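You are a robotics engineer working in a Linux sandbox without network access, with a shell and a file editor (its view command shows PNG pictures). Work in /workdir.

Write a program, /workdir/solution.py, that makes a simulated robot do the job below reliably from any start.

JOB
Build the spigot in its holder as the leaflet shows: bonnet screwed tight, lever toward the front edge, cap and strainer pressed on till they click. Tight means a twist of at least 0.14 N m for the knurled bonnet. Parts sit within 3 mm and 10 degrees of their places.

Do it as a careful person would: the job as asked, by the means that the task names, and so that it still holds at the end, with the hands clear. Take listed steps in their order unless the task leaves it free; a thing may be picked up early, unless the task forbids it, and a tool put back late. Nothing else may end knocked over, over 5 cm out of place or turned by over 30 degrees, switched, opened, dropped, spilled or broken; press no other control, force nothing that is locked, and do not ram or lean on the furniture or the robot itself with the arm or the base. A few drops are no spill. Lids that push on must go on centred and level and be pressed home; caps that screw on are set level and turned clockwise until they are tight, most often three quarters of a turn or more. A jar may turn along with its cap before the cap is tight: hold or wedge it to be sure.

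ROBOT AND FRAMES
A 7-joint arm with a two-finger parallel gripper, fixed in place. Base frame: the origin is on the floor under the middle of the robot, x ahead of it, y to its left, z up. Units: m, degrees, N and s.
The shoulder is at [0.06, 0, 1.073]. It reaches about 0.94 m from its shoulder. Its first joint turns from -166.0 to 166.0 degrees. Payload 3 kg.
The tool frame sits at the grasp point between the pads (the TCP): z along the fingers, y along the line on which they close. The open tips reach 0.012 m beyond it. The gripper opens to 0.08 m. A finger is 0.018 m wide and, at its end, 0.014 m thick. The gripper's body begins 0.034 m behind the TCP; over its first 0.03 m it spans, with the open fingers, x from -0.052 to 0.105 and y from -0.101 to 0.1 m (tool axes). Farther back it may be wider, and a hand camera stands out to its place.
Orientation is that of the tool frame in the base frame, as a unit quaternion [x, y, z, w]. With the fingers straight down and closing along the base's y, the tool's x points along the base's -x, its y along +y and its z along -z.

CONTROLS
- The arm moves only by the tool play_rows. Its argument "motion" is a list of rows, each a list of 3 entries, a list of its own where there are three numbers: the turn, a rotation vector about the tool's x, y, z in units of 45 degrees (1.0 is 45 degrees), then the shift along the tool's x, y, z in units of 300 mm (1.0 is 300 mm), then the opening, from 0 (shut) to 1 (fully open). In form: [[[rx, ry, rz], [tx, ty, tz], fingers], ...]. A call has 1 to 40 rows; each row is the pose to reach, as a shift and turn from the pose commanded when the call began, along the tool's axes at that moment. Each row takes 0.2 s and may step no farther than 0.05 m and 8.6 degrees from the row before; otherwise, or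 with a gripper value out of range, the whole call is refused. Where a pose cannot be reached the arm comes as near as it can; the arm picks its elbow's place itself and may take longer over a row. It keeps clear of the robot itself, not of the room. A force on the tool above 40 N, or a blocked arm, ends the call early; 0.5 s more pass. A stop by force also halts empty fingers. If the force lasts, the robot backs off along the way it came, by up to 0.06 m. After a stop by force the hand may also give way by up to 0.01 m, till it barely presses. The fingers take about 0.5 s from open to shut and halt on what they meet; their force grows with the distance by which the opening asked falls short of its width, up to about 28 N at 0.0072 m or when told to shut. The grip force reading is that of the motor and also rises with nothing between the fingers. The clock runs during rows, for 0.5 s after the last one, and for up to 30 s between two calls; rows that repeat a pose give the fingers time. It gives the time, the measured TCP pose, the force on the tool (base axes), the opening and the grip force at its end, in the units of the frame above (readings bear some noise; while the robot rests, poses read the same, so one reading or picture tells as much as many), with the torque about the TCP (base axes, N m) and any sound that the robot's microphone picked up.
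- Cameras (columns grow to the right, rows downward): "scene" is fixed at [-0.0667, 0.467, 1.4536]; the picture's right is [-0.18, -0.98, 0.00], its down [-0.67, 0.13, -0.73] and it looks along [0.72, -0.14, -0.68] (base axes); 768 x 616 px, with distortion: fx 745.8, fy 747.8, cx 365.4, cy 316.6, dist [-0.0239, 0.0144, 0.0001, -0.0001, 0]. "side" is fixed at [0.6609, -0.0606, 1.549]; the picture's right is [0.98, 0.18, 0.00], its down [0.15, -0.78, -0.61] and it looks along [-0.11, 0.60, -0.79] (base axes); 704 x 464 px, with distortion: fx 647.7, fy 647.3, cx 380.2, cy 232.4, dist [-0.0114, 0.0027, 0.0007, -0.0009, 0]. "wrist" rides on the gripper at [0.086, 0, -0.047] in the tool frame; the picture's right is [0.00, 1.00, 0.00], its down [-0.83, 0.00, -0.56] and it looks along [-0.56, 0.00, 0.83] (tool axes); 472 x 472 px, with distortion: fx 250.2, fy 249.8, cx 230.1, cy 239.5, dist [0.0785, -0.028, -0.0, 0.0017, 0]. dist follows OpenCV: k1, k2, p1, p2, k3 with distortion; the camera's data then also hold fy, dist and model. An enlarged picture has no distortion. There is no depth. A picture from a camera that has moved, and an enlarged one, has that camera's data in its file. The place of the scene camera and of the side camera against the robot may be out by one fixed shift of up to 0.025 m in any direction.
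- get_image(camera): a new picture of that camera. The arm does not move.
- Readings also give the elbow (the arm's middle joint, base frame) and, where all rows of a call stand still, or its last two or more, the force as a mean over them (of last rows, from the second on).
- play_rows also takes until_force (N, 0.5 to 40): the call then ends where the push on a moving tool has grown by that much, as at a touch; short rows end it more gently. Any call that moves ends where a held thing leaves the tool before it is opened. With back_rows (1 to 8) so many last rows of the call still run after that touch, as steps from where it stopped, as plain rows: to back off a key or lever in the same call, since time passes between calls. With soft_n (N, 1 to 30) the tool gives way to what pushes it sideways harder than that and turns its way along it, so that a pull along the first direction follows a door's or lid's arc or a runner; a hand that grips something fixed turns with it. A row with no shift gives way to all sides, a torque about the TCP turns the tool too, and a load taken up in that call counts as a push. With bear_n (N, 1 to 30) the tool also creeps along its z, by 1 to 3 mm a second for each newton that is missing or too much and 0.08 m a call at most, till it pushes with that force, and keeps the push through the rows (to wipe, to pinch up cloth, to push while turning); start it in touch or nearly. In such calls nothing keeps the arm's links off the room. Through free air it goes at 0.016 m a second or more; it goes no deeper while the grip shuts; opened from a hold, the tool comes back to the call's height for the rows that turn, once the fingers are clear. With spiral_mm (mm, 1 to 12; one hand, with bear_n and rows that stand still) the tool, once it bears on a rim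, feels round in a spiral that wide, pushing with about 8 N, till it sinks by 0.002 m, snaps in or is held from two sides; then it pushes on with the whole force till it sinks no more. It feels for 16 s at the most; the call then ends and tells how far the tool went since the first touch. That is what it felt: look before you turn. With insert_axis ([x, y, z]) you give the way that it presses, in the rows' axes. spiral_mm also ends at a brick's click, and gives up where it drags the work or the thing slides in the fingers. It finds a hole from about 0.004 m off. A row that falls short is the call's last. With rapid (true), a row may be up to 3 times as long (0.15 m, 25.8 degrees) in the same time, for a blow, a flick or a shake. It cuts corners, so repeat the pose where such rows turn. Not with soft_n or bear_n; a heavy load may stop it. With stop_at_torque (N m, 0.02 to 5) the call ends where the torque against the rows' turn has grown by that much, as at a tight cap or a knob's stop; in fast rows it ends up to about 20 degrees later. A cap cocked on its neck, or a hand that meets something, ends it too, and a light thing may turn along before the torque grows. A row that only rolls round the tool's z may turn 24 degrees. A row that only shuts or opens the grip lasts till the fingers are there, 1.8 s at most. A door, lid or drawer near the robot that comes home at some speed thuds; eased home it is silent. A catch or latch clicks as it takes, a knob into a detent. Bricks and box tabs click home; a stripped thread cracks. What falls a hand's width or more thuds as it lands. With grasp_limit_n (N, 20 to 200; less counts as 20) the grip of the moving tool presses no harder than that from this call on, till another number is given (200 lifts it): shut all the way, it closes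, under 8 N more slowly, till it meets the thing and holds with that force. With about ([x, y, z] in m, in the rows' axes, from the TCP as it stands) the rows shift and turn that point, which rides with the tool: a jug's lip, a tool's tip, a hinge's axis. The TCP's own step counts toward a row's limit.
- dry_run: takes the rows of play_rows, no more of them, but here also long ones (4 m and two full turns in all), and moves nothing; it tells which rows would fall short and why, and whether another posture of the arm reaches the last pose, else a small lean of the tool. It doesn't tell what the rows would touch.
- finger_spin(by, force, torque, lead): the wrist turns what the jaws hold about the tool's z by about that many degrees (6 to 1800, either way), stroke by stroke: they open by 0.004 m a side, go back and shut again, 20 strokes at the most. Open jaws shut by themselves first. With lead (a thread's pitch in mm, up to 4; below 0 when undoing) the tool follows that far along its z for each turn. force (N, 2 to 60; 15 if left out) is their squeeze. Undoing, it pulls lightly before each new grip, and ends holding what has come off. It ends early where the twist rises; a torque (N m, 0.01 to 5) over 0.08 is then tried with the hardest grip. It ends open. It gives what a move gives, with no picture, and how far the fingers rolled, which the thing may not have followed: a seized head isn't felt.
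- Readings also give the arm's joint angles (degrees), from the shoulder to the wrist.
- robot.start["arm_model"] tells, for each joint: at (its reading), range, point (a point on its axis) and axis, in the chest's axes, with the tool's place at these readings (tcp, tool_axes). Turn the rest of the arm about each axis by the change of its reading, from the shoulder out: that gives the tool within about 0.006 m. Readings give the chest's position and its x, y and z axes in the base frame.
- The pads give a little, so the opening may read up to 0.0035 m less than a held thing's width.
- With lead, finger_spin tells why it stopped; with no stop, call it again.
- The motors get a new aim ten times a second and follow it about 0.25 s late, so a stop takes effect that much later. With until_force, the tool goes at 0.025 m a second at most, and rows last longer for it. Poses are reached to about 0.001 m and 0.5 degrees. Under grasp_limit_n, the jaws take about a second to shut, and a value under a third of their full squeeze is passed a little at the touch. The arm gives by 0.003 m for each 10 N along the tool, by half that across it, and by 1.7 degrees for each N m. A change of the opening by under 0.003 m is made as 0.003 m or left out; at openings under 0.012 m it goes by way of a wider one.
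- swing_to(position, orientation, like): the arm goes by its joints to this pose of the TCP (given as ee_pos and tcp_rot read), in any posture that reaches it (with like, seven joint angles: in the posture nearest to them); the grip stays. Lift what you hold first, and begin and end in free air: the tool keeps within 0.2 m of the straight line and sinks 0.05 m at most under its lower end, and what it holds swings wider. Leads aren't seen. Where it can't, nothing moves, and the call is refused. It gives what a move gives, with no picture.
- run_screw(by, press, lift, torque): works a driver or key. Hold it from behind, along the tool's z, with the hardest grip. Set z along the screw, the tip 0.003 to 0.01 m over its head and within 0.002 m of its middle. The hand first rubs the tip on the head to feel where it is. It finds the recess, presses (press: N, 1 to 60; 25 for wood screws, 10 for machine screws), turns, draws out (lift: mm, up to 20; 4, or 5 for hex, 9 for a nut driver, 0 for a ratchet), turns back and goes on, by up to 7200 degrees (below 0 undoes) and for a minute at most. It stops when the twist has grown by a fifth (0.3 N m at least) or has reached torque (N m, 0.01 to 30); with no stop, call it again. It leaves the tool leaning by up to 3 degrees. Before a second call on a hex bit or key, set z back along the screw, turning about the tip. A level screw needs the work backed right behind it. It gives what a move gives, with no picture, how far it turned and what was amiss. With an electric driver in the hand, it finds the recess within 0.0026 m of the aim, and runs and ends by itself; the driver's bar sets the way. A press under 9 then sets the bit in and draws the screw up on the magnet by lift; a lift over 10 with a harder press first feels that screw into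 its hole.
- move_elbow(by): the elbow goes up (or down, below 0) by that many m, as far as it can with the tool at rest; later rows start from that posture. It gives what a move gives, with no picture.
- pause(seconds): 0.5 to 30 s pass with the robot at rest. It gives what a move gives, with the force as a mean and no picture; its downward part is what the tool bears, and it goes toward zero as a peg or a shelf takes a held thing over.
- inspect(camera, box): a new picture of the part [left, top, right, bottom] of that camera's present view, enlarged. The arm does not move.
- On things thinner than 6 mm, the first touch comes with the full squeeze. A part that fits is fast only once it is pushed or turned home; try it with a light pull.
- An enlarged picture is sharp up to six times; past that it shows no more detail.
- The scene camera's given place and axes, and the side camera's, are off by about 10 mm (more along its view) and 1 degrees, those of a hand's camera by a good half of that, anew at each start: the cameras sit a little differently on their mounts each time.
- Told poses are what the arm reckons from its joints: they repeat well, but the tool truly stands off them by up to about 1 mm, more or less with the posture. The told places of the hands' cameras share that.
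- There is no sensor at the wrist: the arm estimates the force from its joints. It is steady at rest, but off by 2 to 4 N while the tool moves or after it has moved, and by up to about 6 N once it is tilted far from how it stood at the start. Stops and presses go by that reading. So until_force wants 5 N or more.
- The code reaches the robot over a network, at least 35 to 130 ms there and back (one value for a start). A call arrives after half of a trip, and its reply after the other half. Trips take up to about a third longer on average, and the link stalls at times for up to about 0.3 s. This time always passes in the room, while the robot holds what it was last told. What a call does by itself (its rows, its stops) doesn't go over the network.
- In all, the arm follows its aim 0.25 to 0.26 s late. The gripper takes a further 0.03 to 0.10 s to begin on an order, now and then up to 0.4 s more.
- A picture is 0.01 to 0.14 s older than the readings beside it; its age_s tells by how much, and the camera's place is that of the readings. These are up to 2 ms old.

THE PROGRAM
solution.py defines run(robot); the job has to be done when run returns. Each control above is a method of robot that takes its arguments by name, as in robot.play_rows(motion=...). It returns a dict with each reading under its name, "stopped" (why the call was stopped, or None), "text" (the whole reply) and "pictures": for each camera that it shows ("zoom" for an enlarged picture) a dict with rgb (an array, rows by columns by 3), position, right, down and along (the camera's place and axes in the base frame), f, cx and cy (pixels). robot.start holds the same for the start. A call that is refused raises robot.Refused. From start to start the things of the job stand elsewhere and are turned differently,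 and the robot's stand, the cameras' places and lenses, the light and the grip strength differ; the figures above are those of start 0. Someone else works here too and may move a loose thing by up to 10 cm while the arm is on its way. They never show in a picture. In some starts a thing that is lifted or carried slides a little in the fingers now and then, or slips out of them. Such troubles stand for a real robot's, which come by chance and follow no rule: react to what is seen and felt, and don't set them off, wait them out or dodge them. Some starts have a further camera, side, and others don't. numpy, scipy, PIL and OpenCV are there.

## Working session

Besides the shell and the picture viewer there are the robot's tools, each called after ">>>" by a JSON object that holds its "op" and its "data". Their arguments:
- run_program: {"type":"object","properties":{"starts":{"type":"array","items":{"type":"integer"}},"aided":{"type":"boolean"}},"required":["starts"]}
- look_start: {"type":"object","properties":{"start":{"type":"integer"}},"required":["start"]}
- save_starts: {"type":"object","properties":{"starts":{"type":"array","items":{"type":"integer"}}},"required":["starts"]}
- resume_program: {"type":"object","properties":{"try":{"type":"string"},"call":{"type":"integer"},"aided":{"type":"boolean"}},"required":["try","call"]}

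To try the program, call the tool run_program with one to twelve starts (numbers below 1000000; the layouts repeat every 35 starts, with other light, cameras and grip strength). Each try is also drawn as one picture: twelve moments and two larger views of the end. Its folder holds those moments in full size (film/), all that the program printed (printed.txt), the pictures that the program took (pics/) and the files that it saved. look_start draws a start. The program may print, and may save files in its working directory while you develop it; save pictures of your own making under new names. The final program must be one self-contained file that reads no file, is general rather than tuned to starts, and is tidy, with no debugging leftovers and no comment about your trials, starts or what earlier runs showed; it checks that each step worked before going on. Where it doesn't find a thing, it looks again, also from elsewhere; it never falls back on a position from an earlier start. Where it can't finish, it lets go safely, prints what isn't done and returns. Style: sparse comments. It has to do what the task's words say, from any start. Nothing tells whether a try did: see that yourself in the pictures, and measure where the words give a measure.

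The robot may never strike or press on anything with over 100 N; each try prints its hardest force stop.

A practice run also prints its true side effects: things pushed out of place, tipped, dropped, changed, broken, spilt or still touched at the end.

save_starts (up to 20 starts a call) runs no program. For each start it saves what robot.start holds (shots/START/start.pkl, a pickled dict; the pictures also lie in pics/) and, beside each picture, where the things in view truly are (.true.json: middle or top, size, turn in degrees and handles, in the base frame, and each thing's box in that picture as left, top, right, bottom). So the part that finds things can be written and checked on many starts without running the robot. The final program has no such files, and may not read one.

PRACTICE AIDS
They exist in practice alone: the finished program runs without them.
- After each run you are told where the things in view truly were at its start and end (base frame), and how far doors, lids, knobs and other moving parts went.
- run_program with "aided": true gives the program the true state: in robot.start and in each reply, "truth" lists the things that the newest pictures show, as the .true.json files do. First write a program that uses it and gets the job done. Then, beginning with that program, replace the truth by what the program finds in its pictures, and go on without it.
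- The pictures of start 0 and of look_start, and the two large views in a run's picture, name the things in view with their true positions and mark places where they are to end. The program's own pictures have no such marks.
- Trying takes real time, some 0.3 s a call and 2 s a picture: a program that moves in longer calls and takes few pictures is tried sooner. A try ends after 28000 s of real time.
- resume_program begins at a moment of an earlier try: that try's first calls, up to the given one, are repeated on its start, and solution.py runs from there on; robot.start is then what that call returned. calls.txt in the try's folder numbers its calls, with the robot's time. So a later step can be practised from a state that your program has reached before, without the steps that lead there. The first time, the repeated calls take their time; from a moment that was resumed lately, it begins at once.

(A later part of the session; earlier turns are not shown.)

```bash
cd /workdir && sed -n 1,520p solution.py
```

```text
"""Builds the crock spigot in its holder. Lengths are in mm and angles in degrees; poses are 4x4 matrices."""
from contextlib import suppress
from functools import cache
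from itertools import chain, pairwise
from typing import NamedTuple

import cv2
import numpy as np
from numpy.linalg import inv, norm
from scipy.optimize import least_squares
from scipy.spatial import cKDTree
from scipy.spatial.transform import Rotation

TABLE = 740.0
X, Y, Z = np.eye(3)


# ---------------------------------------------------------------- poses

def shift(x=0.0, y=0.0, z=0.0):
    T = np.eye(4)
    T[:3, 3] = x, y, z
    return T


def turn(axis, angle=1.0):
    T = np.eye(4)
    T[:3, :3] = cv2.Rodrigues(np.radians(np.asarray(axis, float) * angle))[0]
    return T


def frame(axes, origin):
    T = shift(*origin)
    T[:3, :3] = axes
    return T


def apply(T, points):
    return np.asarray(points, float) @ T[:3, :3].T + T[:3, 3]


def unit(v):
    return v / np.maximum(norm(v, axis=-1, keepdims=True), 1e-9)


def rotvec(T):
    return Rotation.from_matrix(T[:3, :3]).as_rotvec(degrees=True)


def heading(v):
    return np.degrees(np.arctan2(v[1], v[0]))


def wrap(angle, period=360.0):
    return (angle + period / 2) % period - period / 2


def between(a, b):
    return np.degrees(np.arccos(np.clip(unit(a) @ unit(b), -1, 1)))


def near(A, B, distance, angle):
    return norm((A - B)[:3, 3]) < distance and norm(rotvec(A @ inv(B))) < angle


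def nudge(T, step, about):
    """T shifted by step[:3] and turned by step[3:] about a point, in the outer frame."""
    return shift(*(about + step[:3])) @ turn(step[3:]) @ shift(*-about) @ T


def grid(extent, step):
    axes = [np.arange(-int(e / step), int(e / step) + 1) * step for e in extent]
    return np.stack(np.meshgrid(*axes), -1).reshape(-1, 3).astype(float)


# ---------------------------------------------------------------- shapes

class Shape:
    """Convex solids, for hiding and clearance, and the edges that show in a picture."""

    def __init__(self, spacing=1.5):
        self.spacing = spacing
        self.solids, self.hulls, self.barrels = [], [], []
        self.points, self.tangents, self.corners = np.zeros((3, 0, 3))

    def _solid(self, outline, span, T):
        a = np.array(outline, float)
        d = np.roll(a, -1, 0) - a
        n = unit(np.c_[d[:, 1], -d[:, 0]])
        n *= np.sign(np.sum(n * (a - a.mean(0))))
        keep = np.ones(len(a), bool) if span else (a[:, 0] > 0) | (d[:, 0] != 0)
        self.solids.append((inv(T), n[keep], np.sum(n * a, 1)[keep], span))
        if span:
            corners = [(x, y, z) for x, y in a for z in span]
        else:
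            corners = [(r * np.cos(k * np.pi / 6), r * np.sin(k * np.pi / 6), z) for r, z in a for k in range(12)]
        self.hulls.append(apply(T, corners))
        self.corners = np.vstack(self.hulls)

    def lathe(self, outline, T=np.eye(4)):
        self._solid(outline, None, T)

    def tube(self, inner, outer, z0, z1, T=np.eye(4), outlined=True):
        self.lathe([(inner, z0), (outer, z0), (outer, z1), (inner, z1)], T)
        if outlined:
            self.barrels.append((T, outer, z0, z1))

    def prism(self, outline, z0, z1, T=np.eye(4)):
        self._solid(outline, (z0, z1), T)

    def box(self, x, y, z, T=np.eye(4)):
        self.prism([(x[0], y[0]), (x[1], y[0]), (x[1], y[1]), (x[0], y[1])], *sorted(z), T)

    def _edge(self, points, tangents, T):
        self.points = np.vstack([self.points, apply(T, points)])
        self.tangents = np.vstack([self.tangents, unit(tangents) @ T[:3, :3].T])

    def circle(self, r, z, T=np.eye(4), arc=(0, 360)):
        n = max(4, int(np.radians(arc[1] - arc[0]) * max(round(r), 4) / self.spacing))
        a = np.radians(arc[0] + (arc[1] - arc[0]) * (np.arange(n) + 0.5) / n)
        self._edge(np.c_[r * np.cos(a), r * np.sin(a), np.full(n, z)], np.c_[-np.sin(a), np.cos(a), 0 * a], T)

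    def line(self, *corners, T=np.eye(4)):
        for a, b in zip(np.array(corners[:-1], float), np.array(corners[1:], float)):
            n = max(3, int(norm(b - a) / self.spacing))
            self._edge(a + np.outer((np.arange(n) + 0.5) / n, b - a), np.tile(b - a, (n, 1)), T)

    def port(self, wall, r, z, angle):
        """The edge of a cross hole of radius r in a round wall."""
        a = (np.arange(14) + 0.5) * 2 * np.pi / 14
        y, x = r * np.cos(a), np.sqrt(wall ** 2 - (r * np.cos(a)) ** 2)
        self._edge(np.c_[x, y, z + r * np.sin(a)], np.c_[y * np.sin(a) / x, -np.sin(a), np.cos(a)], turn(Z, angle))

    def add(self, other, T):
        self.solids += [(P @ inv(T), *solid) for P, *solid in other.solids]
        self.barrels += [(T @ P, *barrel) for P, *barrel in other.barrels]
        self.hulls += [apply(T, hull) for hull in other.hulls]
        self.corners = np.vstack(self.hulls)
        self._edge(other.points, other.tangents, T)

    def finished(self, middle=(0, 0, 0)):
        self.middle = np.array(middle, float)
        self.radius = norm(self.corners - self.middle, axis=1).max(initial=0)
        return self

    def distance(self, points):
        """Distance from the solids, negative inside; near corners it is a little short."""
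        best = np.full(len(points), np.inf)
        for T, n, c, span in self.solids:
            p = apply(T, points)
            if span:
                d = np.maximum((n @ p[:, :2].T - c[:, None]).max(0), np.maximum(span[0] - p[:, 2], p[:, 2] - span[1]))
            else:
                d = (n @ np.array([np.hypot(p[:, 0], p[:, 1]), p[:, 2]]) - c[:, None]).max(0)
            best = np.minimum(best, d)
        return best

    def skin(self, step):
        """Points on the surface, about step apart."""
        lo, hi = self.corners.min(0), self.corners.max(0)
        points = (lo + hi) / 2 + grid((hi - lo) / 2 + step, step)
        points = points[abs(self.distance(points)) < 0.55 * step]
        for _ in range(3):
            slope = np.transpose([self.distance(points + e) - self.distance(points - e) for e in 0.01 * np.eye(3)])
            points = points - unit(slope) * self.distance(points)[:, None]
        rails = [np.linspace(a, b, int(2 * norm(b - a) / step) + 2) for a, b in self.corners.reshape(-1, 2, 3)]
        return np.vstack([points, *rails])

    def edges(self, eye):
        """Edge points and tangents, with the outlines of round walls as seen from eye."""
        points, tangents = [self.points], [self.tangents]
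        for T, r, z0, z1 in self.barrels:
            e = apply(inv(T), eye)
            if np.hypot(e[0], e[1]) > 1.5 * r:
                n = max(3, int((z1 - z0) / self.spacing))
                z = z0 + (z1 - z0) * (np.arange(n) + 0.5) / n
                for side in (-1, 1):
                    a = np.arctan2(e[1], e[0]) + side * np.arccos(r / np.hypot(e[0], e[1]))
                    points.append(apply(T, np.c_[np.full(n, r * np.cos(a)), np.full(n, r * np.sin(a)), z]))
                    tangents.append(np.tile(T[:3, 2], (n, 1)))
        return np.vstack(points), np.vstack(tangents)


RAY = np.r_[0.5, 1, 1.6, np.arange(2.5, 30, 1.5), np.arange(30, 80, 3)]


def hidden(points, eye, things):
    """Which points lie behind one of things, a list of (shape, pose, margin)."""
    rays = points[:, None] + unit(eye - points)[:, None] * RAY[:, None]
    out = np.zeros(len(points), bool)
    for shape, T, margin in things:
        left = np.flatnonzero(~out)
        d = shape.distance(apply(inv(T), rays[left].reshape(-1, 3))).reshape(len(left), len(RAY))
        out[left] = (d < margin).any(1)
    return out


# ---------------------------------------------------------------- the things of the job
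# The holder's x runs from spout to shank and its y away from the front edge. Round parts lie along their z.

ALONG_X = turn(Y, 90)
FLOOR = 34.1
SHANK = shift(z=17.55) @ ALONG_X
RINGS = dict(seal=(5.46, 12.87, 2.35, 1.0), gasket=(8.4, 15.88, 3.05, 1.22))
ARROW = [(-19.2, -27, 56.3), (-6.05, -32.1, 56.3), (-6.05, -21.9, 56.3)]


def holder_shape():
    s = Shape(3.0)
    w, l, top = 21.8, 33.83, 55.85
    s.box((-32, 32), (-56, 56), (0, 8))
    s.box((-w, w), (-l, l), (8, FLOOR))
    for j in (-1, 1):
        s.prism([(-FLOOR, j * l), (-top, j * l), (-top, j * 19.6), (2 - top, j * 17.6), (-FLOOR, j * 17.6)], -w, w, ALONG_X)
        s.line((-w, j * 19.6, top), (-w, j * l, top), (w, j * l, top), (w, j * 19.6, top), (-w, j * 19.6, top))
        s.line((-17.8, j * 17.6, top - 2), (17.8, j * 17.6, top - 2))
        s.line((-17.8, j * 17.6, FLOOR), (17.8, j * 17.6, FLOOR))
        s.line((-w, j * l, 8), (w, j * l, 8))
        s.line((j * w, -l, 8), (j * w, l, 8))
        s.line((j * w, -8.75, FLOOR), (j * w, 8.75, FLOOR))
        for i in (-1, 1):
            s.box((i * 17.8, i * w), (j * 8.75, j * 17.6), (FLOOR, top - 0.5))
            s.line((i * w, j * l, 8), (i * w, j * l, top))
            for x in (17.8, w):
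                s.line((i * x, j * 8.75, FLOOR), (i * x, j * 8.75, top - 3))
            s.circle(3.16, 8.75, shift(i * 20.05, j * 45.05))
    s.line(*ARROW, ARROW[0])
    return s.finished((0, 0, 36))


def shank_shape():
    s = Shape(1.0)
    s.tube(0, 8.02, 27.05, 60.6, SHANK)
    s.tube(0, 6.5, 60, 62.1, SHANK, outlined=False)
    for r, x in (8.02, 60.65), (6.53, 62.1):
        s.circle(r, x, SHANK)
    return s.finished(apply(SHANK, (0, 0, 58)))


def body_shape():
    s = Shape()
    s.add(shank_shape(), np.eye(4))
    s.tube(13.4, 17.05, 0.7, 35)
    s.tube(0, 16, 0, 2.5, outlined=False)
    s.tube(14.7, 16.7, 30, 35.55, outlined=False)
    s.tube(0, 8, 15, 24, SHANK, outlined=False)
    s.tube(0, 15.8, 24.1, 27.05, SHANK)
    s.tube(0, 7.5, -40, -16, SHANK)
    s.tube(0, 7.5, 3, 22, shift(x=-43), outlined=False)
    for r, z in (16.75, 35.55), (14.67, 35.55), (13.4, 34.2), (17.05, 0.7):
        s.circle(r, z)
    for x in (24.1, 27.05):
        s.circle(15.8, x, SHANK)
    return s.finished((0, 0, 25))


def liner_shape():
    s = Shape()
    s.tube(10.35, 13.02, 0.8, 29.5)
    for r, z in (13.02, 29.9), (11.2, 29.95), (10.35, 29.2), (13.02, 0.8), (11.2, 0.05), (10.35, 0.8):
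        s.circle(r, z)
    for angle in (0, 90, 180, 270):
        s.port(13.02, 3.42, 15, angle)
    return s.finished((0, 0, 18))


def core_shape():
    s = Shape(1.0)
    s.tube(0, 10.02, 1, 29.9)
    s.tube(0, 5, 29.9, 44.35)
    s.box((-3.9, 3.9), (-2.8, 2.8), (44, 56.9))
    s.tube(0, 2.62, 56.9, 65.25)
    s.tube(0, 1.8, 65, 66.05, outlined=False)
    for r, z in (10.02, 1), (9.7, 29.9), (5, 29.9), (5, 44.35), (2.62, 65.25), (1.8, 66.05):
        s.circle(r, z)
    for k in (-1, 1):
        a, b = 3.9 * k, 2.8 * k
        s.line((a, -b, 46), (a, -b, 56.9), (a, b, 56.9))
        s.line((a, b, 46), (a, b, 56.9), (-a, b, 56.9))
        s.port(10.02, 3.9, 14.9, 90 * k)
    return s.finished((0, 0, 35))


def ring_shape(name, width=99.0):
    """The rings are soft: between the fingers they are only so wide along their y."""
    inner, outer, half, lead = RINGS[name]
    squeeze = max(1 - width / 2 / outer, 0)
    s, T = Shape(), np.diag([1 + squeeze / 7, 1 - squeeze, 1, 1])
    s.lathe([(inner, lead - half), (inner + lead, -half), (outer, -half), (outer, half), (inner + lead, half), (inner, half - lead)], T)
    s.barrels += [(T, outer, -half, half)] * 3
    for k in (-1, 1):
        for r, z in (outer, half), (inner + lead, half), (inner, half - lead):
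            s.circle(r, k * z, T)
    return s.finished((0, 0, 0))


def bonnet_shape():
    s = Shape()
    s.tube(5.53, 20.75, 12, 20.05)
    s.tube(17.5, 21, 0.2, 12)
    for r, z in (20.72, 20.05), (5.53, 20.05), (21, 0.3), (18.75, 0.2), (17.4, 1.5), (7.05, 12):
        s.circle(r, z)
    return s.finished((0, 0, 15))


def lever_shape():
    s = Shape()
    s.box((-6, 6), (-51, -4), (0, 12))
    for k in (-1, 1):
        s.box((k * 4.5, k * 9.9), (-5, 5), (0, 12))
        s.prism([(-9.9, k * 3.4), (9.9, k * 3.4), (9.3, k * 6), (5.5, k * 9.8), (-5.5, k * 9.8), (-9.3, k * 6)], 0, 12)
    for z in (0.1, 12):
        for k in (-1, 1):
            s.line((k * 5.98, -48, z), (k * 5.98, -9.93, z), (k * 9.32, -6.6, z))
            s.line((k * 9.94, -4, z), (k * 9.94, 3, z))
            s.line((k * 3.4, -51.7, z), (k * 5.6, -49.6, z))
            s.line((k * 6, 8.9, z), (k * 9, 5.9, z))
        s.line((-2.5, -52.05, z), (2.5, -52.05, z))
        s.line((-3, 9.85, z), (3, 9.85, z))
    s.line((-4.47, -3.38, 12), (4.47, -3.38, 12), (4.47, 3.38, 12), (-4.47, 3.38, 12), (-4.47, -3.38, 12))
    return s.finished((0, -12, 9))


def cap_shape():
    s = Shape(1.0)
    s.tube(0, 8.52, 0.05, 12.4)
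    s.lathe([(0, 12.4), (8.5, 12.4), (6, 14.9), (0, 14.9)])
    for r, z in (3.5, 0.05), (8.52, 0.05), (8.52, 12.4), (6, 14.9):
        s.circle(r, z)
    return s.finished((0, 0, 9))


def strainer_shape():
    s = Shape()
    s.tube(8.35, 11.48, 0.05, 16)
    s.tube(0, 10.52, 16, 37)
    s.lathe([(0, 37), (10.5, 37), (7.5, 40), (0, 40)])
    for r, z in (11.45, 0), (9.67, 0), (8.35, 1.3), (11.45, 16), (7.55, 40):
        s.circle(r, z)
    return s.finished((0, 0, 14))


def rest_shape():
    s = Shape(4.0)
    s.box((-24, 24), (-80, 80), (0, 5))
    for z in (0, 5):
        s.line((-24, -80, z), (24, -80, z), (24, 80, z), (-24, 80, z), (-24, -80, z))
    s.tube(0, 8, 5, 12.5, shift(y=56), outlined=False)
    for k in (-1, 1):
        s.box((k * 3.7, k * 7.5), (-13.75, 13.75), (5, 13.5))
        s.box((-3.3, 3.3), (k * 13.5, k * 17), (5, 13))
        s.box((-13.5, 13.5), (k * 9.7 - 56, k * 12.8 - 56), (5, 10))
    return s.finished((0, 0, 5))


def bottle_shape():
    s = Shape(3.0)
    s.lathe([(0, 0), (29, 0), (29, 100), (17, 145), (0, 145)])
    s.circle(13.5, 145)
    return s.finished((0, 0, 70))


def leaflet_shape():
    """A wall that leans back from the leaflet's front edge."""
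    s = Shape()
    s.prism([(0, -5), (-275, 175), (-275, 220), (0, 220)], -650, 260, ALONG_X)
    return s.finished((0, 0, 0))


def finger_shape(opening):
    s = Shape()
    for k in (-1, 1):
        y = opening / 2
        s.box((-9, 9), (k * y, k * (y + 14)), (-6, 12))
        s.prism([(6, k * (y + 7)), (6, k * (y + 15)), (40, k * (y + 27)), (40, k * (y + 12))], -10.5, 10.5, ALONG_X)
    return s.finished((0, 0, 0))


def pad_shape():
    """The edges that the wrist camera sees of the open fingers."""
    s = Shape(0.8)
    for k in (-1, 1):
        s.line((7.5, k * 43, 10.68), (7.5, k * 50, 10.68))
        s.line((-9, k * 43.5, -5.5), (-9, k * 48, -5.5))
        s.line((8.73, k * 54.33, -4), (8.72, k * 54.26, 8))
        s.line((9, k * 49.36, -4), (8.72, k * 49.49, 8))
    return s.finished((0, 0, 0))


def hand_shape():
    s = Shape()
    s.prism([(17, -34), (28, -90), (-28, -90), (-17, -34)], -102, 102, turn(X, 90))
    s.box((-32, 32), (-102, 102), (-125, -90))
    s.box((-53, -20), (-22, 22), (-86, -42))
    s.box((76, 114), (-19, 19), (-83, -44))
    s.prism([(20, -82), (80, -58), (85, -80), (25, -104)], -10, 10, turn(X, 90))
    s.tube(0, 50, -290, -105, outlined=False)
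    return s.finished((0, 0, -60))


SHAPES = dict(holder=holder_shape(), rest=rest_shape(), body=body_shape(), liner=liner_shape(), core=core_shape(),
              seal=ring_shape("seal"), bonnet=bonnet_shape(), lever=lever_shape(), cap=cap_shape(),
              gasket=ring_shape("gasket"), strainer=strainer_shape(),
              shank=shank_shape(), leaflet=leaflet_shape(), bottle=bottle_shape(), pads=pad_shape())


# ---------------------------------------------------------------- pictures

def told_pose(picture):
    axes = np.transpose([picture["right"], picture["down"], picture["along"]])
    return frame(Rotation.from_matrix(axes).as_matrix(), 1000 * np.array(picture["position"]))


class View:
    """An undistorted picture with its camera pose and its oriented edge points."""

    def __init__(self, picture, pose):
        self.rgb = np.ascontiguousarray(picture["rgb"])
        self.f, self.centre = picture["f"], np.array([picture["cx"], picture["cy"]])
        self.size = np.array(self.rgb.shape[1::-1])
        self.pose = pose
        self.screens = []
        self.maps = None
        self._find_edges()

    @property
    def eye(self):
        return self.pose[:3, 3]

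    def _find_edges(self):
        image = cv2.GaussianBlur(np.sqrt(self.rgb.astype(np.float32) + 12), (0, 0), 1.1)
        gx, gy = (cv2.Scharr(image, -1, a, 1 - a) / 32 for a in (1, 0))
        xx, yy, xy = (gx * gx).sum(2), (gy * gy).sum(2), (gx * gy).sum(2)
        strength = np.sqrt((xx + yy + np.hypot(xx - yy, 2 * xy)) / 2)
        v, u = np.nonzero(strength[3:-3, 3:-3] > max(0.11, 2.8 * np.median(strength)))
        u, v = u + 3, v + 3
        angle = np.arctan2(2 * xy[v, u], xx[v, u] - yy[v, u]) / 2
        at, normal = np.c_[u, v].astype(float), np.c_[np.cos(angle), np.sin(angle)]
        mid = strength[v, u]
        lo, hi, far_lo, far_hi = (sample(strength, at + k * normal) for k in (-1, 1, -3, 3))
        peak = (mid > lo) & (mid >= hi) & (np.minimum(far_lo, far_hi) < 0.6 * mid)
        offset = (lo - hi)[peak] / (2 * (lo + hi - 2 * mid)[peak])
        self.edge_normal, self.edge_strength = normal[peak], mid[peak]
        self.edge_at = at[peak] + offset[:, None] * self.edge_normal
        self.tree = cKDTree(self.edge_at)

    def drop_edges(self, which):
        self.edge_at, self.edge_normal, self.edge_strength = (a[~which] for a in (self.edge_at, self.edge_normal, self.edge_strength))
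        self.tree = cKDTree(self.edge_at)

    def project(self, points):
        p = (points - self.eye) @ self.pose[:3, :3]
        return self.centre + self.f * p[..., :2] / np.maximum(p[..., 2:], 1)

    def normals(self, points, tangents):
        """Picture places of edge points, and the edges' normals there."""
        at = self.project(points)
        d = unit(self.project(points + 0.1 * tangents) - at)
        return at, np.stack([d[..., 1], -d[..., 0]], -1)

    def inside(self, at, border=4):
        return ((at > border) & (at < self.size - 1 - border)).all(-1)

    def scale(self, point):
        """Pixels to a millimetre at a point."""
        return self.f / max((point - self.eye) @ self.pose[:3, 2], 1)

    def on_level(self, at, z):
        ray = np.concatenate([(at - self.centre) / self.f, np.ones(at.shape[:-1] + (1,))], -1) @ self.pose[:3, :3].T
        return self.eye + ray * (z - self.eye[2]) / np.minimum(ray[..., 2:], -1e-3)

    def edge_distance(self, at, normal):
        """Pixels to the nearest edge of like direction, to the nearest pixel."""
        if self.maps is None:
            angle = np.degrees(np.arctan2(self.edge_normal[:, 1], self.edge_normal[:, 0]))
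            u, v = np.rint(self.edge_at).astype(int).T
            self.maps = np.zeros((12, *self.rgb.shape[:2]), np.float32)
            for k in range(12):
                mask, like = np.ones(self.rgb.shape[:2], np.uint8), abs(wrap(angle - 15 * k, 180)) < 16
                mask[v[like], u[like]] = 0
                self.maps[k] = cv2.distanceTransform(mask, cv2.DIST_L2, 3)
        k = np.rint(np.degrees(np.arctan2(normal[..., 1], normal[..., 0])) / 15).astype(int) % 12
        p = np.clip(np.rint(at).astype(int), 0, self.size - 1)
        return self.maps[k, p[..., 1], p[..., 0]]

    def nearest(self, at, normal, reach):
        """For each model point the signed pixel gap to the nearest like edge, nan where there is none."""
        gap = np.full(len(at), np.nan)
        if len(self.edge_at) and len(at):
            d, i = self.tree.query(at, k=int(np.clip(5 * reach, 8, 40)), distance_upper_bound=reach + 0.7)
            i = np.minimum(i, len(self.edge_at) - 1)
            n = self.edge_normal[i]
            like = np.einsum("ijk,ik->ij", n, normal)
            d = np.where(abs(like) > 0.94, d, np.inf)
            best, rows = d.argmin(1), np.arange(len(at))
            found = np.isfinite(d[rows, best])
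            across = np.sum((self.edge_at[i[rows, best]] - at) * n[rows, best], 1)
            gap[found] = across[found] / like[rows, best][found]
        return gap


def sample(image, at):
    u, v = np.clip(at, 0, np.array(image.shape[1::-1]) - 1.001).T
    i, j = v.astype(int), u.astype(int)
    a, b = v - i, u - j
    return (image[i, j] * (1 - b) + image[i, j + 1] * b) * (1 - a) + (image[i + 1, j] * (1 - b) + image[i + 1, j + 1] * b) * a


def visible(shape, T, view):
    """The edge points and tangents of a shape, in its own frame, that a view would show."""
    points, tangents = shape.edges(apply(inv(T), view.eye))
    placed = apply(T, points)
    keep = view.inside(view.project(placed))
    keep &= abs(np.sum(unit(placed - view.eye) * (tangents @ T[:3, :3].T), 1)) < 0.97
    keep[keep] = ~hidden(placed[keep], view.eye, [(shape, T, -0.08)] + view.screens)
    return points[keep], tangents[keep]


def gaps(view, T, points, tangents, reach):
    at, normal = view.normals(apply(T, points), tangents @ T[:3, :3].T)
```

>>> {"op": "run_program", "data": {"starts": [276,277,278,279,280,281,282,283,284,285,286,287]}}

```text
start 276: the program ran to its end; ended at 854 s after 467 calls; force stops 0; side effects: none; picture: runs/084_start276/film.png
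truly, at the start (base frame, m): spigot body middle [0.215, 0.609, 0.758], turned 107.0 degrees; valve liner middle [0.331, 0.501, 0.755], turned 132.0 degrees; valve core middle [0.371, 0.424, 0.773], turned -69.0 degrees; stem seal middle [0.51, 0.721, 0.755], turned 0.0 degrees; spigot lever middle [0.44, 0.444, 0.746], turned -167.0 degrees; shank gasket middle [0.51, 0.666, 0.762], turned -90.0 degrees; knurled bonnet middle [0.425, 0.71, 0.75], turned -56.0 degrees; stem cap middle [0.485, 0.431, 0.748], turned -6.0 degrees; mesh strainer middle [0.514, 0.609, 0.757], turned 167.0 degrees
truly, at the end (base frame, m): spigot body middle [0.437, 0.605, 0.792], turned 0.0 degrees; valve liner middle [0.437, 0.605, 0.793], turned -180.0 degrees; valve core middle [0.436, 0.605, 0.811], turned 3.0 degrees; stem seal middle [0.437, 0.605, 0.811], turned -143.0 degrees; spigot lever middle [0.438, 0.584, 0.829], turned 3.0 degrees; shank gasket middle [0.466, 0.605, 0.792], turned -90.0 degrees; knurled bonnet middle [0.436, 0.605, 0.812], turned 88.0 degrees; stem cap middle [0.436, 0.605, 0.843], turned -61.0 degrees; mesh strainer middle [0.503, 0.605, 0.792], turned 90.0 degrees; gift bottle middle [0.123, 0.515, 0.812], turned -25.0 degrees; gift bottle middle [0.123, 0.6, 0.812], turned 0.0 degrees; gift bottle middle [0.123, 0.685, 0.812], turned 25.0 degrees; parts rest middle [0.51, 0.664, 0.748], turned 0.0 degrees
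The spigot is built.

start 277: the program ran to its end; ended at 968 s after 551 calls; force stops 0; side effects: none; picture: runs/084_start277/film.png
truly, at the start (base frame, m): spigot body middle [0.371, 0.581, 0.758], turned 73.0 degrees; valve liner middle [0.679, 0.428, 0.755], turned 153.0 degrees; valve core middle [0.252, 0.536, 0.773], turned -176.0 degrees; stem seal middle [0.633, 0.66, 0.755], turned 2.0 degrees; spigot lever middle [0.564, 0.552, 0.746], turned 12.0 degrees; shank gasket middle [0.635, 0.605, 0.762], turned -88.0 degrees; knurled bonnet middle [0.474, 0.724, 0.75], turned 164.0 degrees; stem cap middle [0.5, 0.456, 0.748], turned -17.0 degrees; mesh strainer middle [0.642, 0.548, 0.757], turned 169.0 degrees; carrying handle middle [0.005, 0.476, 0.761], turned 90.0 degrees; gift bottle middle [0.173, 0.515, 0.812], turned -25.0 degrees; handle rest middle [0.005, 0.475, 0.749], turned 0.0 degrees; gift bottle middle [0.173, 0.6, 0.812], turned 0.0 degrees; carrier base middle [0.005, 0.595, 0.746], turned 0.0 degrees; gift bottle middle [0.173, 0.685, 0.812], turned 25.0 degrees
truly, at the end (base frame, m): spigot body middle [0.485, 0.605, 0.792], turned 0.0 degrees; valve liner middle [0.485, 0.606, 0.793], turned -180.0 degrees; valve core middle [0.485, 0.606, 0.811], turned -1.0 degrees; stem seal middle [0.485, 0.606, 0.811], turned -97.0 degrees; spigot lever middle [0.484, 0.584, 0.829], turned -1.0 degrees; shank gasket middle [0.514, 0.605, 0.791], turned 90.0 degrees; knurled bonnet middle [0.484, 0.605, 0.812], turned 39.0 degrees; stem cap middle [0.485, 0.606, 0.843], turned -17.0 degrees; mesh strainer middle [0.551, 0.605, 0.792], turned 90.0 degrees; gift bottle middle [0.173, 0.515, 0.812], turned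 -25.0 degrees; gift bottle middle [0.173, 0.6, 0.812], turned 0.0 degrees; gift bottle middle [0.173, 0.685, 0.812], turned 25.0 degrees; carrying handle middle [0.005, 0.476, 0.761], turned 90.0 degrees
The spigot is built.

start 278: the program ran to its end; ended at 724 s after 471 calls; force stops 0; side effects: none; picture: runs/084_start278/film.png
truly, at the start (base frame, m): spigot body middle [0.171, 0.697, 0.758], turned -116.0 degrees; valve liner middle [0.503, 0.545, 0.755], turned 129.0 degrees; valve core middle [0.209, 0.503, 0.773], turned -46.0 degrees; stem seal middle [0.487, 0.723, 0.755], turned 19.0 degrees; spigot lever middle [0.392, 0.465, 0.746], turned 53.0 degrees; shank gasket middle [0.506, 0.671, 0.762], turned -71.0 degrees; knurled bonnet middle [0.28, 0.602, 0.75], turned -153.0 degrees; stem cap middle [0.545, 0.492, 0.748], turned -5.0 degrees; mesh strainer middle [0.529, 0.619, 0.757], turned -174.0 degrees; gift bottle middle [0.073, 0.515, 0.812], turned -25.0 degrees; parts rest middle [0.506, 0.67, 0.748], turned 19.0 degrees
truly, at the end (base frame, m): spigot body middle [0.385, 0.605, 0.792], turned 0.0 degrees; valve liner middle [0.385, 0.606, 0.793], turned 90.0 degrees; valve core middle [0.385, 0.606, 0.811], turned -176.0 degrees; stem seal middle [0.385, 0.605, 0.811], turned 148.0 degrees; spigot lever middle [0.387, 0.585, 0.829], turned 4.0 degrees; shank gasket middle [0.415, 0.606, 0.792], turned -90.0 degrees; knurled bonnet middle [0.385, 0.605, 0.812], turned 172.0 degrees; stem cap middle [0.385, 0.606, 0.843], turned 8.0 degrees; mesh strainer middle [0.452, 0.605, 0.792], turned 90.0 degrees; gift bottle middle [0.073, 0.515, 0.812], turned -25.0 degrees; gift bottle middle [0.073,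 0.6, 0.812], turned 0.0 degrees; gift bottle middle [0.073, 0.685, 0.812], turned 25.0 degrees; parts rest middle [0.506, 0.67, 0.748], turned 19.0 degrees
The spigot is built.

start 279: the program ran to its end; ended at 759 s after 455 calls; force stops 0; side effects: none; picture: runs/084_start279/film.png
truly, at the start (base frame, m): spigot body middle [0.416, 0.401, 0.758], turned 18.0 degrees; valve liner middle [0.606, 0.471, 0.755], turned 120.0 degrees; valve core middle [0.408, 0.554, 0.773], turned -14.0 degrees; stem seal middle [0.675, 0.552, 0.755], turned 22.0 degrees; spigot lever middle [0.439, 0.476, 0.746], turned 59.0 degrees; shank gasket middle [0.695, 0.501, 0.762], turned -68.0 degrees; knurled bonnet middle [0.466, 0.565, 0.75], turned 17.0 degrees; stem cap middle [0.598, 0.355, 0.748], turned -65.0 degrees; mesh strainer middle [0.72, 0.449, 0.757], turned -172.0 degrees; gift bottle middle [0.223, 0.5, 0.812], turned 0.0 degrees; gift bottle middle [0.223, 0.415, 0.812], turned -25.0 degrees; gift bottle middle [0.223, 0.585, 0.812], turned 25.0 degrees; carrying handle middle [0.055, 0.376, 0.761], turned 90.0 degrees; carrier base middle [0.055, 0.495, 0.746], turned 0.0 degrees; handle rest middle [0.055, 0.375, 0.749], turned 0.0 degrees; handle knob middle [-0.005, 0.6, 0.75], turned 0.0 degrees
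truly, at the end (base frame, m): spigot body middle [0.535, 0.505, 0.792], turned 0.0 degrees; valve liner middle [0.535, 0.505, 0.794], turned 89.0 degrees; valve core middle [0.535, 0.505, 0.811], turned 0.0 degrees; stem seal middle [0.535, 0.505, 0.811], turned 29.0 degrees; spigot lever middle [0.535, 0.484, 0.828], turned 0.0 degrees; shank gasket middle [0.565, 0.505, 0.791], turned -90.0 degrees; knurled bonnet middle [0.535, 0.505, 0.812], turned -58.0 degrees; stem cap middle [0.535, 0.505, 0.843], turned -56.0 degrees; mesh strainer middle [0.602, 0.505, 0.792], turned 90.0 degrees; gift bottle middle [0.223, 0.415, 0.812], turned -25.0 degrees; gift bottle middle [0.223, 0.5, 0.812], turned 0.0 degrees; gift bottle middle [0.223, 0.585, 0.812], turned 25.0 degrees; carrying handle middle [0.055, 0.376, 0.761], turned 90.0 degrees; parts rest middle [0.696, 0.499, 0.748], turned 22.0 degrees
The spigot is built.

start 280: the program ran to its end; ended at 770 s after 458 calls; force stops 0; side effects: none; picture: runs/084_start280/film.png
truly, at the start (base frame, m): spigot body middle [0.444, 0.559, 0.758], turned 1.0 degrees; valve liner middle [0.666, 0.426, 0.755], turned 46.0 degrees; valve core middle [0.471, 0.409, 0.773], turned 50.0 degrees; stem seal middle [0.716, 0.389, 0.755], turned -30.0 degrees; spigot lever middle [0.52, 0.323, 0.746], turned -6.0 degrees; shank gasket middle [0.688, 0.341, 0.762], turned -120.0 degrees; knurled bonnet middle [0.524, 0.61, 0.75], turned -38.0 degrees; stem cap middle [0.528, 0.395, 0.748], turned -14.0 degrees; mesh strainer middle [0.663, 0.289, 0.757], turned 136.0 degrees; gift bottle middle [0.31, 0.631, 0.812], turned -70.0 degrees; carrying handle middle [0.163, 0.722, 0.761], turned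 45.0 degrees; handle rest middle [0.163, 0.721, 0.749], turned -45.0 degrees
truly, at the end (base frame, m): spigot body middle [0.594, 0.474, 0.792], turned -45.0 degrees; valve liner middle [0.594, 0.475, 0.793], turned 135.0 degrees; valve core middle [0.594, 0.474, 0.811], turned 138.0 degrees; stem seal middle [0.594, 0.474, 0.811], turned -85.0 degrees; spigot lever middle [0.58, 0.458, 0.829], turned -42.0 degrees; shank gasket middle [0.615, 0.453, 0.792], turned -136.0 degrees; knurled bonnet middle [0.594, 0.474, 0.812], turned -46.0 degrees; stem cap middle [0.594, 0.474, 0.843], turned 12.0 degrees; mesh strainer middle [0.641, 0.426, 0.792], turned -136.0 degrees; parts rest middle [0.686, 0.34, 0.748], turned -29.0 degrees; gift bottle middle [0.31, 0.631, 0.812], turned -70.0 degrees; gift bottle middle [0.37, 0.691, 0.812], turned -45.0 degrees
The spigot is built.

start 281: the program ran to its end; ended at 637 s after 421 calls; force stops 0; side effects: none; picture: runs/084_start281/film.png
truly, at the start (base frame, m): spigot body middle [0.653, 0.495, 0.758], turned -120.0 degrees; valve liner middle [0.29, 0.452, 0.755], turned 67.0 degrees; valve core middle [0.29, 0.674, 0.773], turned 54.0 degrees; stem seal middle [0.566, 0.662, 0.755], turned -12.0 degrees; spigot lever middle [0.383, 0.438, 0.746], turned -75.0 degrees; shank gasket middle [0.555, 0.608, 0.762], turned -102.0 degrees; knurled bonnet middle [0.326, 0.524, 0.75], turned -165.0 degrees; stem cap middle [0.506, 0.472, 0.748], turned 111.0 degrees; mesh strainer middle [0.548, 0.551, 0.757], turned 155.0 degrees; gift bottle middle [0.123, 0.465, 0.812], turned -25.0 degrees; gift bottle middle [0.123, 0.55, 0.812], turned 0.0 degrees; carrying handle middle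 [-0.045, 0.426, 0.761], turned 90.0 degrees; gift bottle middle [0.123, 0.635, 0.812], turned 25.0 degrees; handle rest middle [-0.045, 0.425, 0.749], turned 0.0 degrees; carrier base middle [-0.045, 0.545, 0.746], turned 0.0 degrees
truly, at the end (base frame, m): spigot body middle [0.435, 0.555, 0.792], turned 0.0 degrees; valve liner middle [0.434, 0.555, 0.793], turned 0.0 degrees; valve core middle [0.435, 0.555, 0.811], turned -4.0 degrees; stem seal middle [0.435, 0.555, 0.811], turned -138.0 degrees; spigot lever middle [0.433, 0.534, 0.828], turned -4.0 degrees; shank gasket middle [0.465, 0.555, 0.792], turned -90.0 degrees; knurled bonnet middle [0.435, 0.555, 0.812], turned -130.0 degrees; stem cap middle [0.435, 0.555, 0.843], turned 101.0 degrees; mesh strainer middle [0.502, 0.555, 0.792], turned -90.0 degrees; gift bottle middle [0.123, 0.465, 0.812], turned -25.0 degrees; gift bottle middle [0.123, 0.55, 0.812], turned 0.0 degrees; gift bottle middle [0.123, 0.635, 0.812], turned 25.0 degrees; parts rest middle [0.555, 0.607, 0.748], turned -12.0 degrees
The spigot is built.

start 282: the program ran to its end; ended at 888 s after 465 calls; force stops 0; side effects: none; picture: runs/084_start282/film.png
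truly, at the start (base frame, m): spigot body middle [0.212, 0.398, 0.758], turned 177.0 degrees; valve liner middle [0.322, 0.348, 0.755], turned -68.0 degrees; valve core middle [0.438, 0.358, 0.773], turned 102.0 degrees; stem seal middle [0.564, 0.528, 0.755], turned -37.0 degrees; spigot lever middle [0.439, 0.286, 0.746], turned 69.0 degrees; shank gasket middle [0.531, 0.484, 0.762], turned -127.0 degrees; knurled bonnet middle [0.37, 0.575, 0.75], turned -139.0 degrees; stem cap middle [0.522, 0.362, 0.748], turned -2.0 degrees; mesh strainer middle [0.5, 0.436, 0.757], turned 129.0 degrees; parts rest middle [0.53, 0.483, 0.748], turned -37.0 degrees
truly, at the end (base frame, m): spigot body middle [0.385, 0.456, 0.792], turned 0.0 degrees; valve liner middle [0.385, 0.456, 0.793], turned 0.0 degrees; valve core middle [0.384, 0.456, 0.811], turned 3.0 degrees; stem seal middle [0.384, 0.456, 0.811], turned -97.0 degrees; spigot lever middle [0.386, 0.435, 0.828], turned 3.0 degrees; shank gasket middle [0.415, 0.455, 0.791], turned -90.0 degrees; knurled bonnet middle [0.385, 0.456, 0.812], turned -179.0 degrees; stem cap middle [0.384, 0.456, 0.843], turned 20.0 degrees; mesh strainer middle [0.452, 0.455, 0.792], turned -91.0 degrees; parts rest middle [0.531, 0.484, 0.748], turned -37.0 degrees; gift bottle middle [0.073, 0.365, 0.812], turned -25.0 degrees; gift bottle middle [0.073, 0.45, 0.812], turned 0.0 degrees; gift bottle middle [0.073, 0.535, 0.812], turned 25.0 degrees; spigot leaflet middle [0.333, 0.773, 0.873], turned -6.0 degrees
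The spigot is built.

start 283: the program ran to its end; ended at 716 s after 463 calls; force stops 0; side effects: none; picture: runs/084_start283/film.png
truly, at the start (base frame, m): spigot body middle [0.257, 0.546, 0.758], turned 146.0 degrees; valve liner middle [0.497, 0.438, 0.755], turned -149.0 degrees; valve core middle [0.545, 0.731, 0.773], turned -152.0 degrees; stem seal middle [0.578, 0.659, 0.755], turned -20.0 degrees; spigot lever middle [0.423, 0.487, 0.746], turned 26.0 degrees; shank gasket middle [0.56, 0.607, 0.762], turned -110.0 degrees; knurled bonnet middle [0.347, 0.607, 0.75], turned 176.0 degrees; stem cap middle [0.546, 0.422, 0.748], turned 66.0 degrees; mesh strainer middle [0.545, 0.552, 0.757], turned 147.0 degrees; gift bottle middle [0.123, 0.515, 0.812], turned -25.0 degrees; gift bottle middle [0.123, 0.6, 0.812], turned 0.0 degrees; gift bottle middle [0.123, 0.685, 0.812], turned 25.0 degrees; carrying handle middle [-0.045, 0.476, 0.761], turned 90.0 degrees; handle rest middle [-0.045, 0.475, 0.749], turned 0.0 degrees; carrier base middle [-0.045, 0.595, 0.746], turned 0.0 degrees; parts rest middle [0.559, 0.606, 0.748], turned -20.0 degrees
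truly, at the end (base frame, m): spigot body middle [0.435, 0.605, 0.792], turned 0.0 degrees; valve liner middle [0.435, 0.605, 0.793], turned -90.0 degrees; valve core middle [0.435, 0.605, 0.811], turned -179.0 degrees; stem seal middle [0.435, 0.605, 0.811], turned -143.0 degrees; spigot lever middle [0.435, 0.584, 0.829], turned 1.0 degrees; shank gasket middle [0.465, 0.605, 0.792], turned -90.0 degrees; knurled bonnet middle [0.435, 0.605, 0.812], turned 142.0 degrees; stem cap middle [0.435, 0.605, 0.843], turned 88.0 degrees; mesh strainer middle [0.502, 0.605, 0.792], turned 91.0 degrees; gift bottle middle [0.123, 0.515, 0.812], turned -25.0 degrees; gift bottle middle [0.123, 0.6, 0.812], turned 0.0 degrees; gift bottle middle [0.123, 0.685, 0.812], turned 25.0 degrees; parts rest middle [0.56, 0.606, 0.748], turned -20.0 degrees
The spigot is built.

start 284: the program ran to its end; ended at 707 s after 457 calls; force stops 0; side effects: none; picture: runs/084_start284/film.png
truly, at the start (base frame, m): spigot body middle [0.597, 0.11, 0.758], turned 135.0 degrees; valve liner middle [0.656, 0.196, 0.755], turned -154.0 degrees; valve core middle [0.698, 0.318, 0.773], turned -46.0 degrees; stem seal middle [0.94, 0.046, 0.755], turned -54.0 degrees; spigot lever middle [0.75, -0.047, 0.746], turned 36.0 degrees; shank gasket middle [0.896, 0.013, 0.762], turned -144.0 degrees; knurled bonnet middle [0.701, 0.233, 0.75], turned -36.0 degrees; stem cap middle [0.746, -0.137, 0.748], turned -35.0 degrees; mesh strainer middle [0.853, -0.024, 0.757], turned 113.0 degrees; carrying handle middle [0.34, 0.333, 0.761], turned 45.0 degrees; gift bottle middle [0.486, 0.242, 0.812], turned -70.0 degrees; handle rest middle [0.339, 0.332, 0.749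], turned -45.0 degrees; gift bottle middle [0.547, 0.302, 0.812], turned -45.0 degrees; carrier base middle [0.424, 0.417, 0.746], turned -45.0 degrees; gift bottle middle [0.607, 0.362, 0.812], turned -20.0 degrees; handle knob middle [0.456, 0.534, 0.75], turned -45.0 degrees
truly, at the end (base frame, m): spigot body middle [0.769, 0.086, 0.792], turned -45.0 degrees; valve liner middle [0.769, 0.086, 0.793], turned 135.0 degrees; valve core middle [0.769, 0.086, 0.811], turned -44.0 degrees; stem seal middle [0.769, 0.086, 0.811], turned -173.0 degrees; spigot lever middle [0.754, 0.071, 0.828], turned -44.0 degrees; shank gasket middle [0.79, 0.065, 0.792], turned 45.0 degrees; knurled bonnet middle [0.769, 0.086, 0.812], turned -51.0 degrees; stem cap middle [0.769, 0.086, 0.843], turned -12.0 degrees; mesh strainer middle [0.816, 0.039, 0.792], turned 45.0 degrees; gift bottle middle [0.486, 0.242, 0.812], turned -70.0 degrees; gift bottle middle [0.547, 0.302, 0.812], turned -45.0 degrees; gift bottle middle [0.607, 0.362, 0.812], turned -20.0 degrees; carrying handle middle [0.34, 0.333, 0.761], turned 45.0 degrees
The spigot is built.

start 285: the program ran to its end; ended at 731 s after 507 calls; force stops 0; side effects: none; picture: runs/084_start285/film.png
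truly, at the start (base frame, m): spigot body middle [0.395, 0.411, 0.758], turned -135.0 degrees; valve liner middle [0.566, 0.37, 0.755], turned -1.0 degrees; valve core middle [0.43, 0.582, 0.773], turned 110.0 degrees; stem seal middle [0.69, 0.58, 0.755], turned -2.0 degrees; spigot lever middle [0.492, 0.348, 0.746], turned -33.0 degrees; shank gasket middle [0.688, 0.525, 0.762], turned -92.0 degrees; knurled bonnet middle [0.529, 0.634, 0.75], turned -94.0 degrees; stem cap middle [0.611, 0.485, 0.748], turned 35.0 degrees; mesh strainer middle [0.691, 0.468, 0.757], turned 165.0 degrees
truly, at the end (base frame, m): spigot body middle [0.534, 0.505, 0.792], turned 0.0 degrees; valve liner middle [0.535, 0.505, 0.794], turned -91.0 degrees; valve core middle [0.534, 0.505, 0.811], turned 179.0 degrees; stem seal middle [0.535, 0.505, 0.811], turned -138.0 degrees; spigot lever middle [0.534, 0.484, 0.828], turned 0.0 degrees; shank gasket middle [0.564, 0.505, 0.792], turned -90.0 degrees; knurled bonnet middle [0.534, 0.505, 0.812], turned -59.0 degrees; stem cap middle [0.534, 0.505, 0.843], turned 46.0 degrees; mesh strainer middle [0.601, 0.505, 0.792], turned -166.0 degrees; gift bottle middle [0.223, 0.415, 0.812], turned -25.0 degrees; gift bottle middle [0.223, 0.5, 0.812], turned 0.0 degrees; gift bottle middle [0.223, 0.585, 0.812], turned 25.0 degrees; carrying handle middle [0.055, 0.376, 0.761], turned 90.0 degrees; parts rest middle [0.689, 0.524, 0.748], turned -2.0 degrees
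The spigot is built.

start 286: the program ran to its end; ended at 603 s after 395 calls; force stops 0; side effects: none; picture: runs/084_start286/film.png
truly, at the start (base frame, m): spigot body middle [0.362, 0.402, 0.758], turned -52.0 degrees; valve liner middle [0.412, 0.559, 0.755], turned -122.0 degrees; valve core middle [0.699, 0.431, 0.773], turned -65.0 degrees; stem seal middle [0.681, 0.315, 0.755], turned -52.0 degrees; spigot lever middle [0.462, 0.265, 0.746], turned 67.0 degrees; shank gasket middle [0.638, 0.281, 0.762], turned -142.0 degrees; knurled bonnet middle [0.511, 0.547, 0.75], turned 180.0 degrees; stem cap middle [0.498, 0.209, 0.748], turned 32.0 degrees; mesh strainer middle [0.596, 0.242, 0.757], turned 114.0 degrees; gift bottle middle [0.239, 0.56, 0.812], turned -70.0 degrees; carrying handle middle [0.093, 0.651, 0.761], turned 45.0 degrees; gift bottle middle [0.299, 0.62, 0.812], turned -45.0 degrees; handle rest middle [0.092, 0.651, 0.749], turned -45.0 degrees; carrier base middle [0.177, 0.735, 0.746], turned -45.0 degrees
truly, at the end (base frame, m): spigot body middle [0.524, 0.402, 0.792], turned -45.0 degrees; valve liner middle [0.524, 0.402, 0.793], turned -136.0 degrees; valve core middle [0.524, 0.402, 0.811], turned -43.0 degrees; stem seal middle [0.524, 0.402, 0.811], turned -56.0 degrees; spigot lever middle [0.509, 0.387, 0.828], turned -43.0 degrees; shank gasket middle [0.545, 0.381, 0.792], turned -135.0 degrees; knurled bonnet middle [0.524, 0.402, 0.812], turned 167.0 degrees; stem cap middle [0.524, 0.402, 0.843], turned 73.0 degrees; mesh strainer middle [0.571, 0.355, 0.792], turned -136.0 degrees; parts rest middle [0.637, 0.28, 0.748], turned -52.0 degrees; gift bottle middle [0.239,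 0.56, 0.812], turned -70.0 degrees; gift bottle middle [0.299, 0.62, 0.812], turned -45.0 degrees; gift bottle middle [0.359, 0.68, 0.812], turned -20.0 degrees
The spigot is built.

start 287: the program ran to its end; ended at 724 s after 418 calls; force stops 0; side effects: none; picture: runs/084_start287/film.png
truly, at the start (base frame, m): spigot body middle [0.256, 0.46, 0.758], turned -36.0 degrees; valve liner middle [0.206, 0.544, 0.755], turned -84.0 degrees; valve core middle [0.352, 0.427, 0.773], turned 18.0 degrees; stem seal middle [0.509, 0.672, 0.755], turned -7.0 degrees; spigot lever middle [0.434, 0.411, 0.746], turned 122.0 degrees; shank gasket middle [0.502, 0.618, 0.762], turned -97.0 degrees; knurled bonnet middle [0.332, 0.61, 0.75], turned 169.0 degrees; stem cap middle [0.56, 0.479, 0.748], turned -7.0 degrees; mesh strainer middle [0.499, 0.56, 0.757], turned 159.0 degrees; gift bottle middle [0.073, 0.465, 0.812], turned -25.0 degrees; gift bottle middle [0.073, 0.55, 0.812], turned 0.0 degrees; gift bottle middle [0.073, 0.635, 0.812], turned 25.0 degrees; carrying handle middle [-0.095, 0.426, 0.761], turned 90.0 degrees; carrier base middle [-0.095, 0.545, 0.746], turned 0.0 degrees; handle rest middle [-0.095, 0.425, 0.749], turned 0.0 degrees; handle knob middle [-0.155, 0.65, 0.75], turned 0.0 degrees
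truly, at the end (base frame, m): spigot body middle [0.384, 0.556, 0.792], turned -1.0 degrees; valve liner middle [0.384, 0.556, 0.794], turned -92.0 degrees; valve core middle [0.385, 0.556, 0.811], turned 0.0 degrees; stem seal middle [0.384, 0.555, 0.811], turned -84.0 degrees; spigot lever middle [0.385, 0.534, 0.828], turned 0.0 degrees; shank gasket middle [0.414, 0.555, 0.792], turned -91.0 degrees; knurled bonnet middle [0.384, 0.556, 0.812], turned 109.0 degrees; stem cap middle [0.385, 0.556, 0.843], turned -1.0 degrees; mesh strainer middle [0.451, 0.555, 0.792], turned -91.0 degrees; gift bottle middle [0.073, 0.465, 0.812], turned -25.0 degrees; gift bottle middle [0.073, 0.55, 0.812], turned 0.0 degrees; gift bottle middle [0.073, 0.635, 0.812], turned 25.0 degrees; parts rest middle [0.502, 0.617, 0.748], turned -8.0 degrees
The spigot is built.
```

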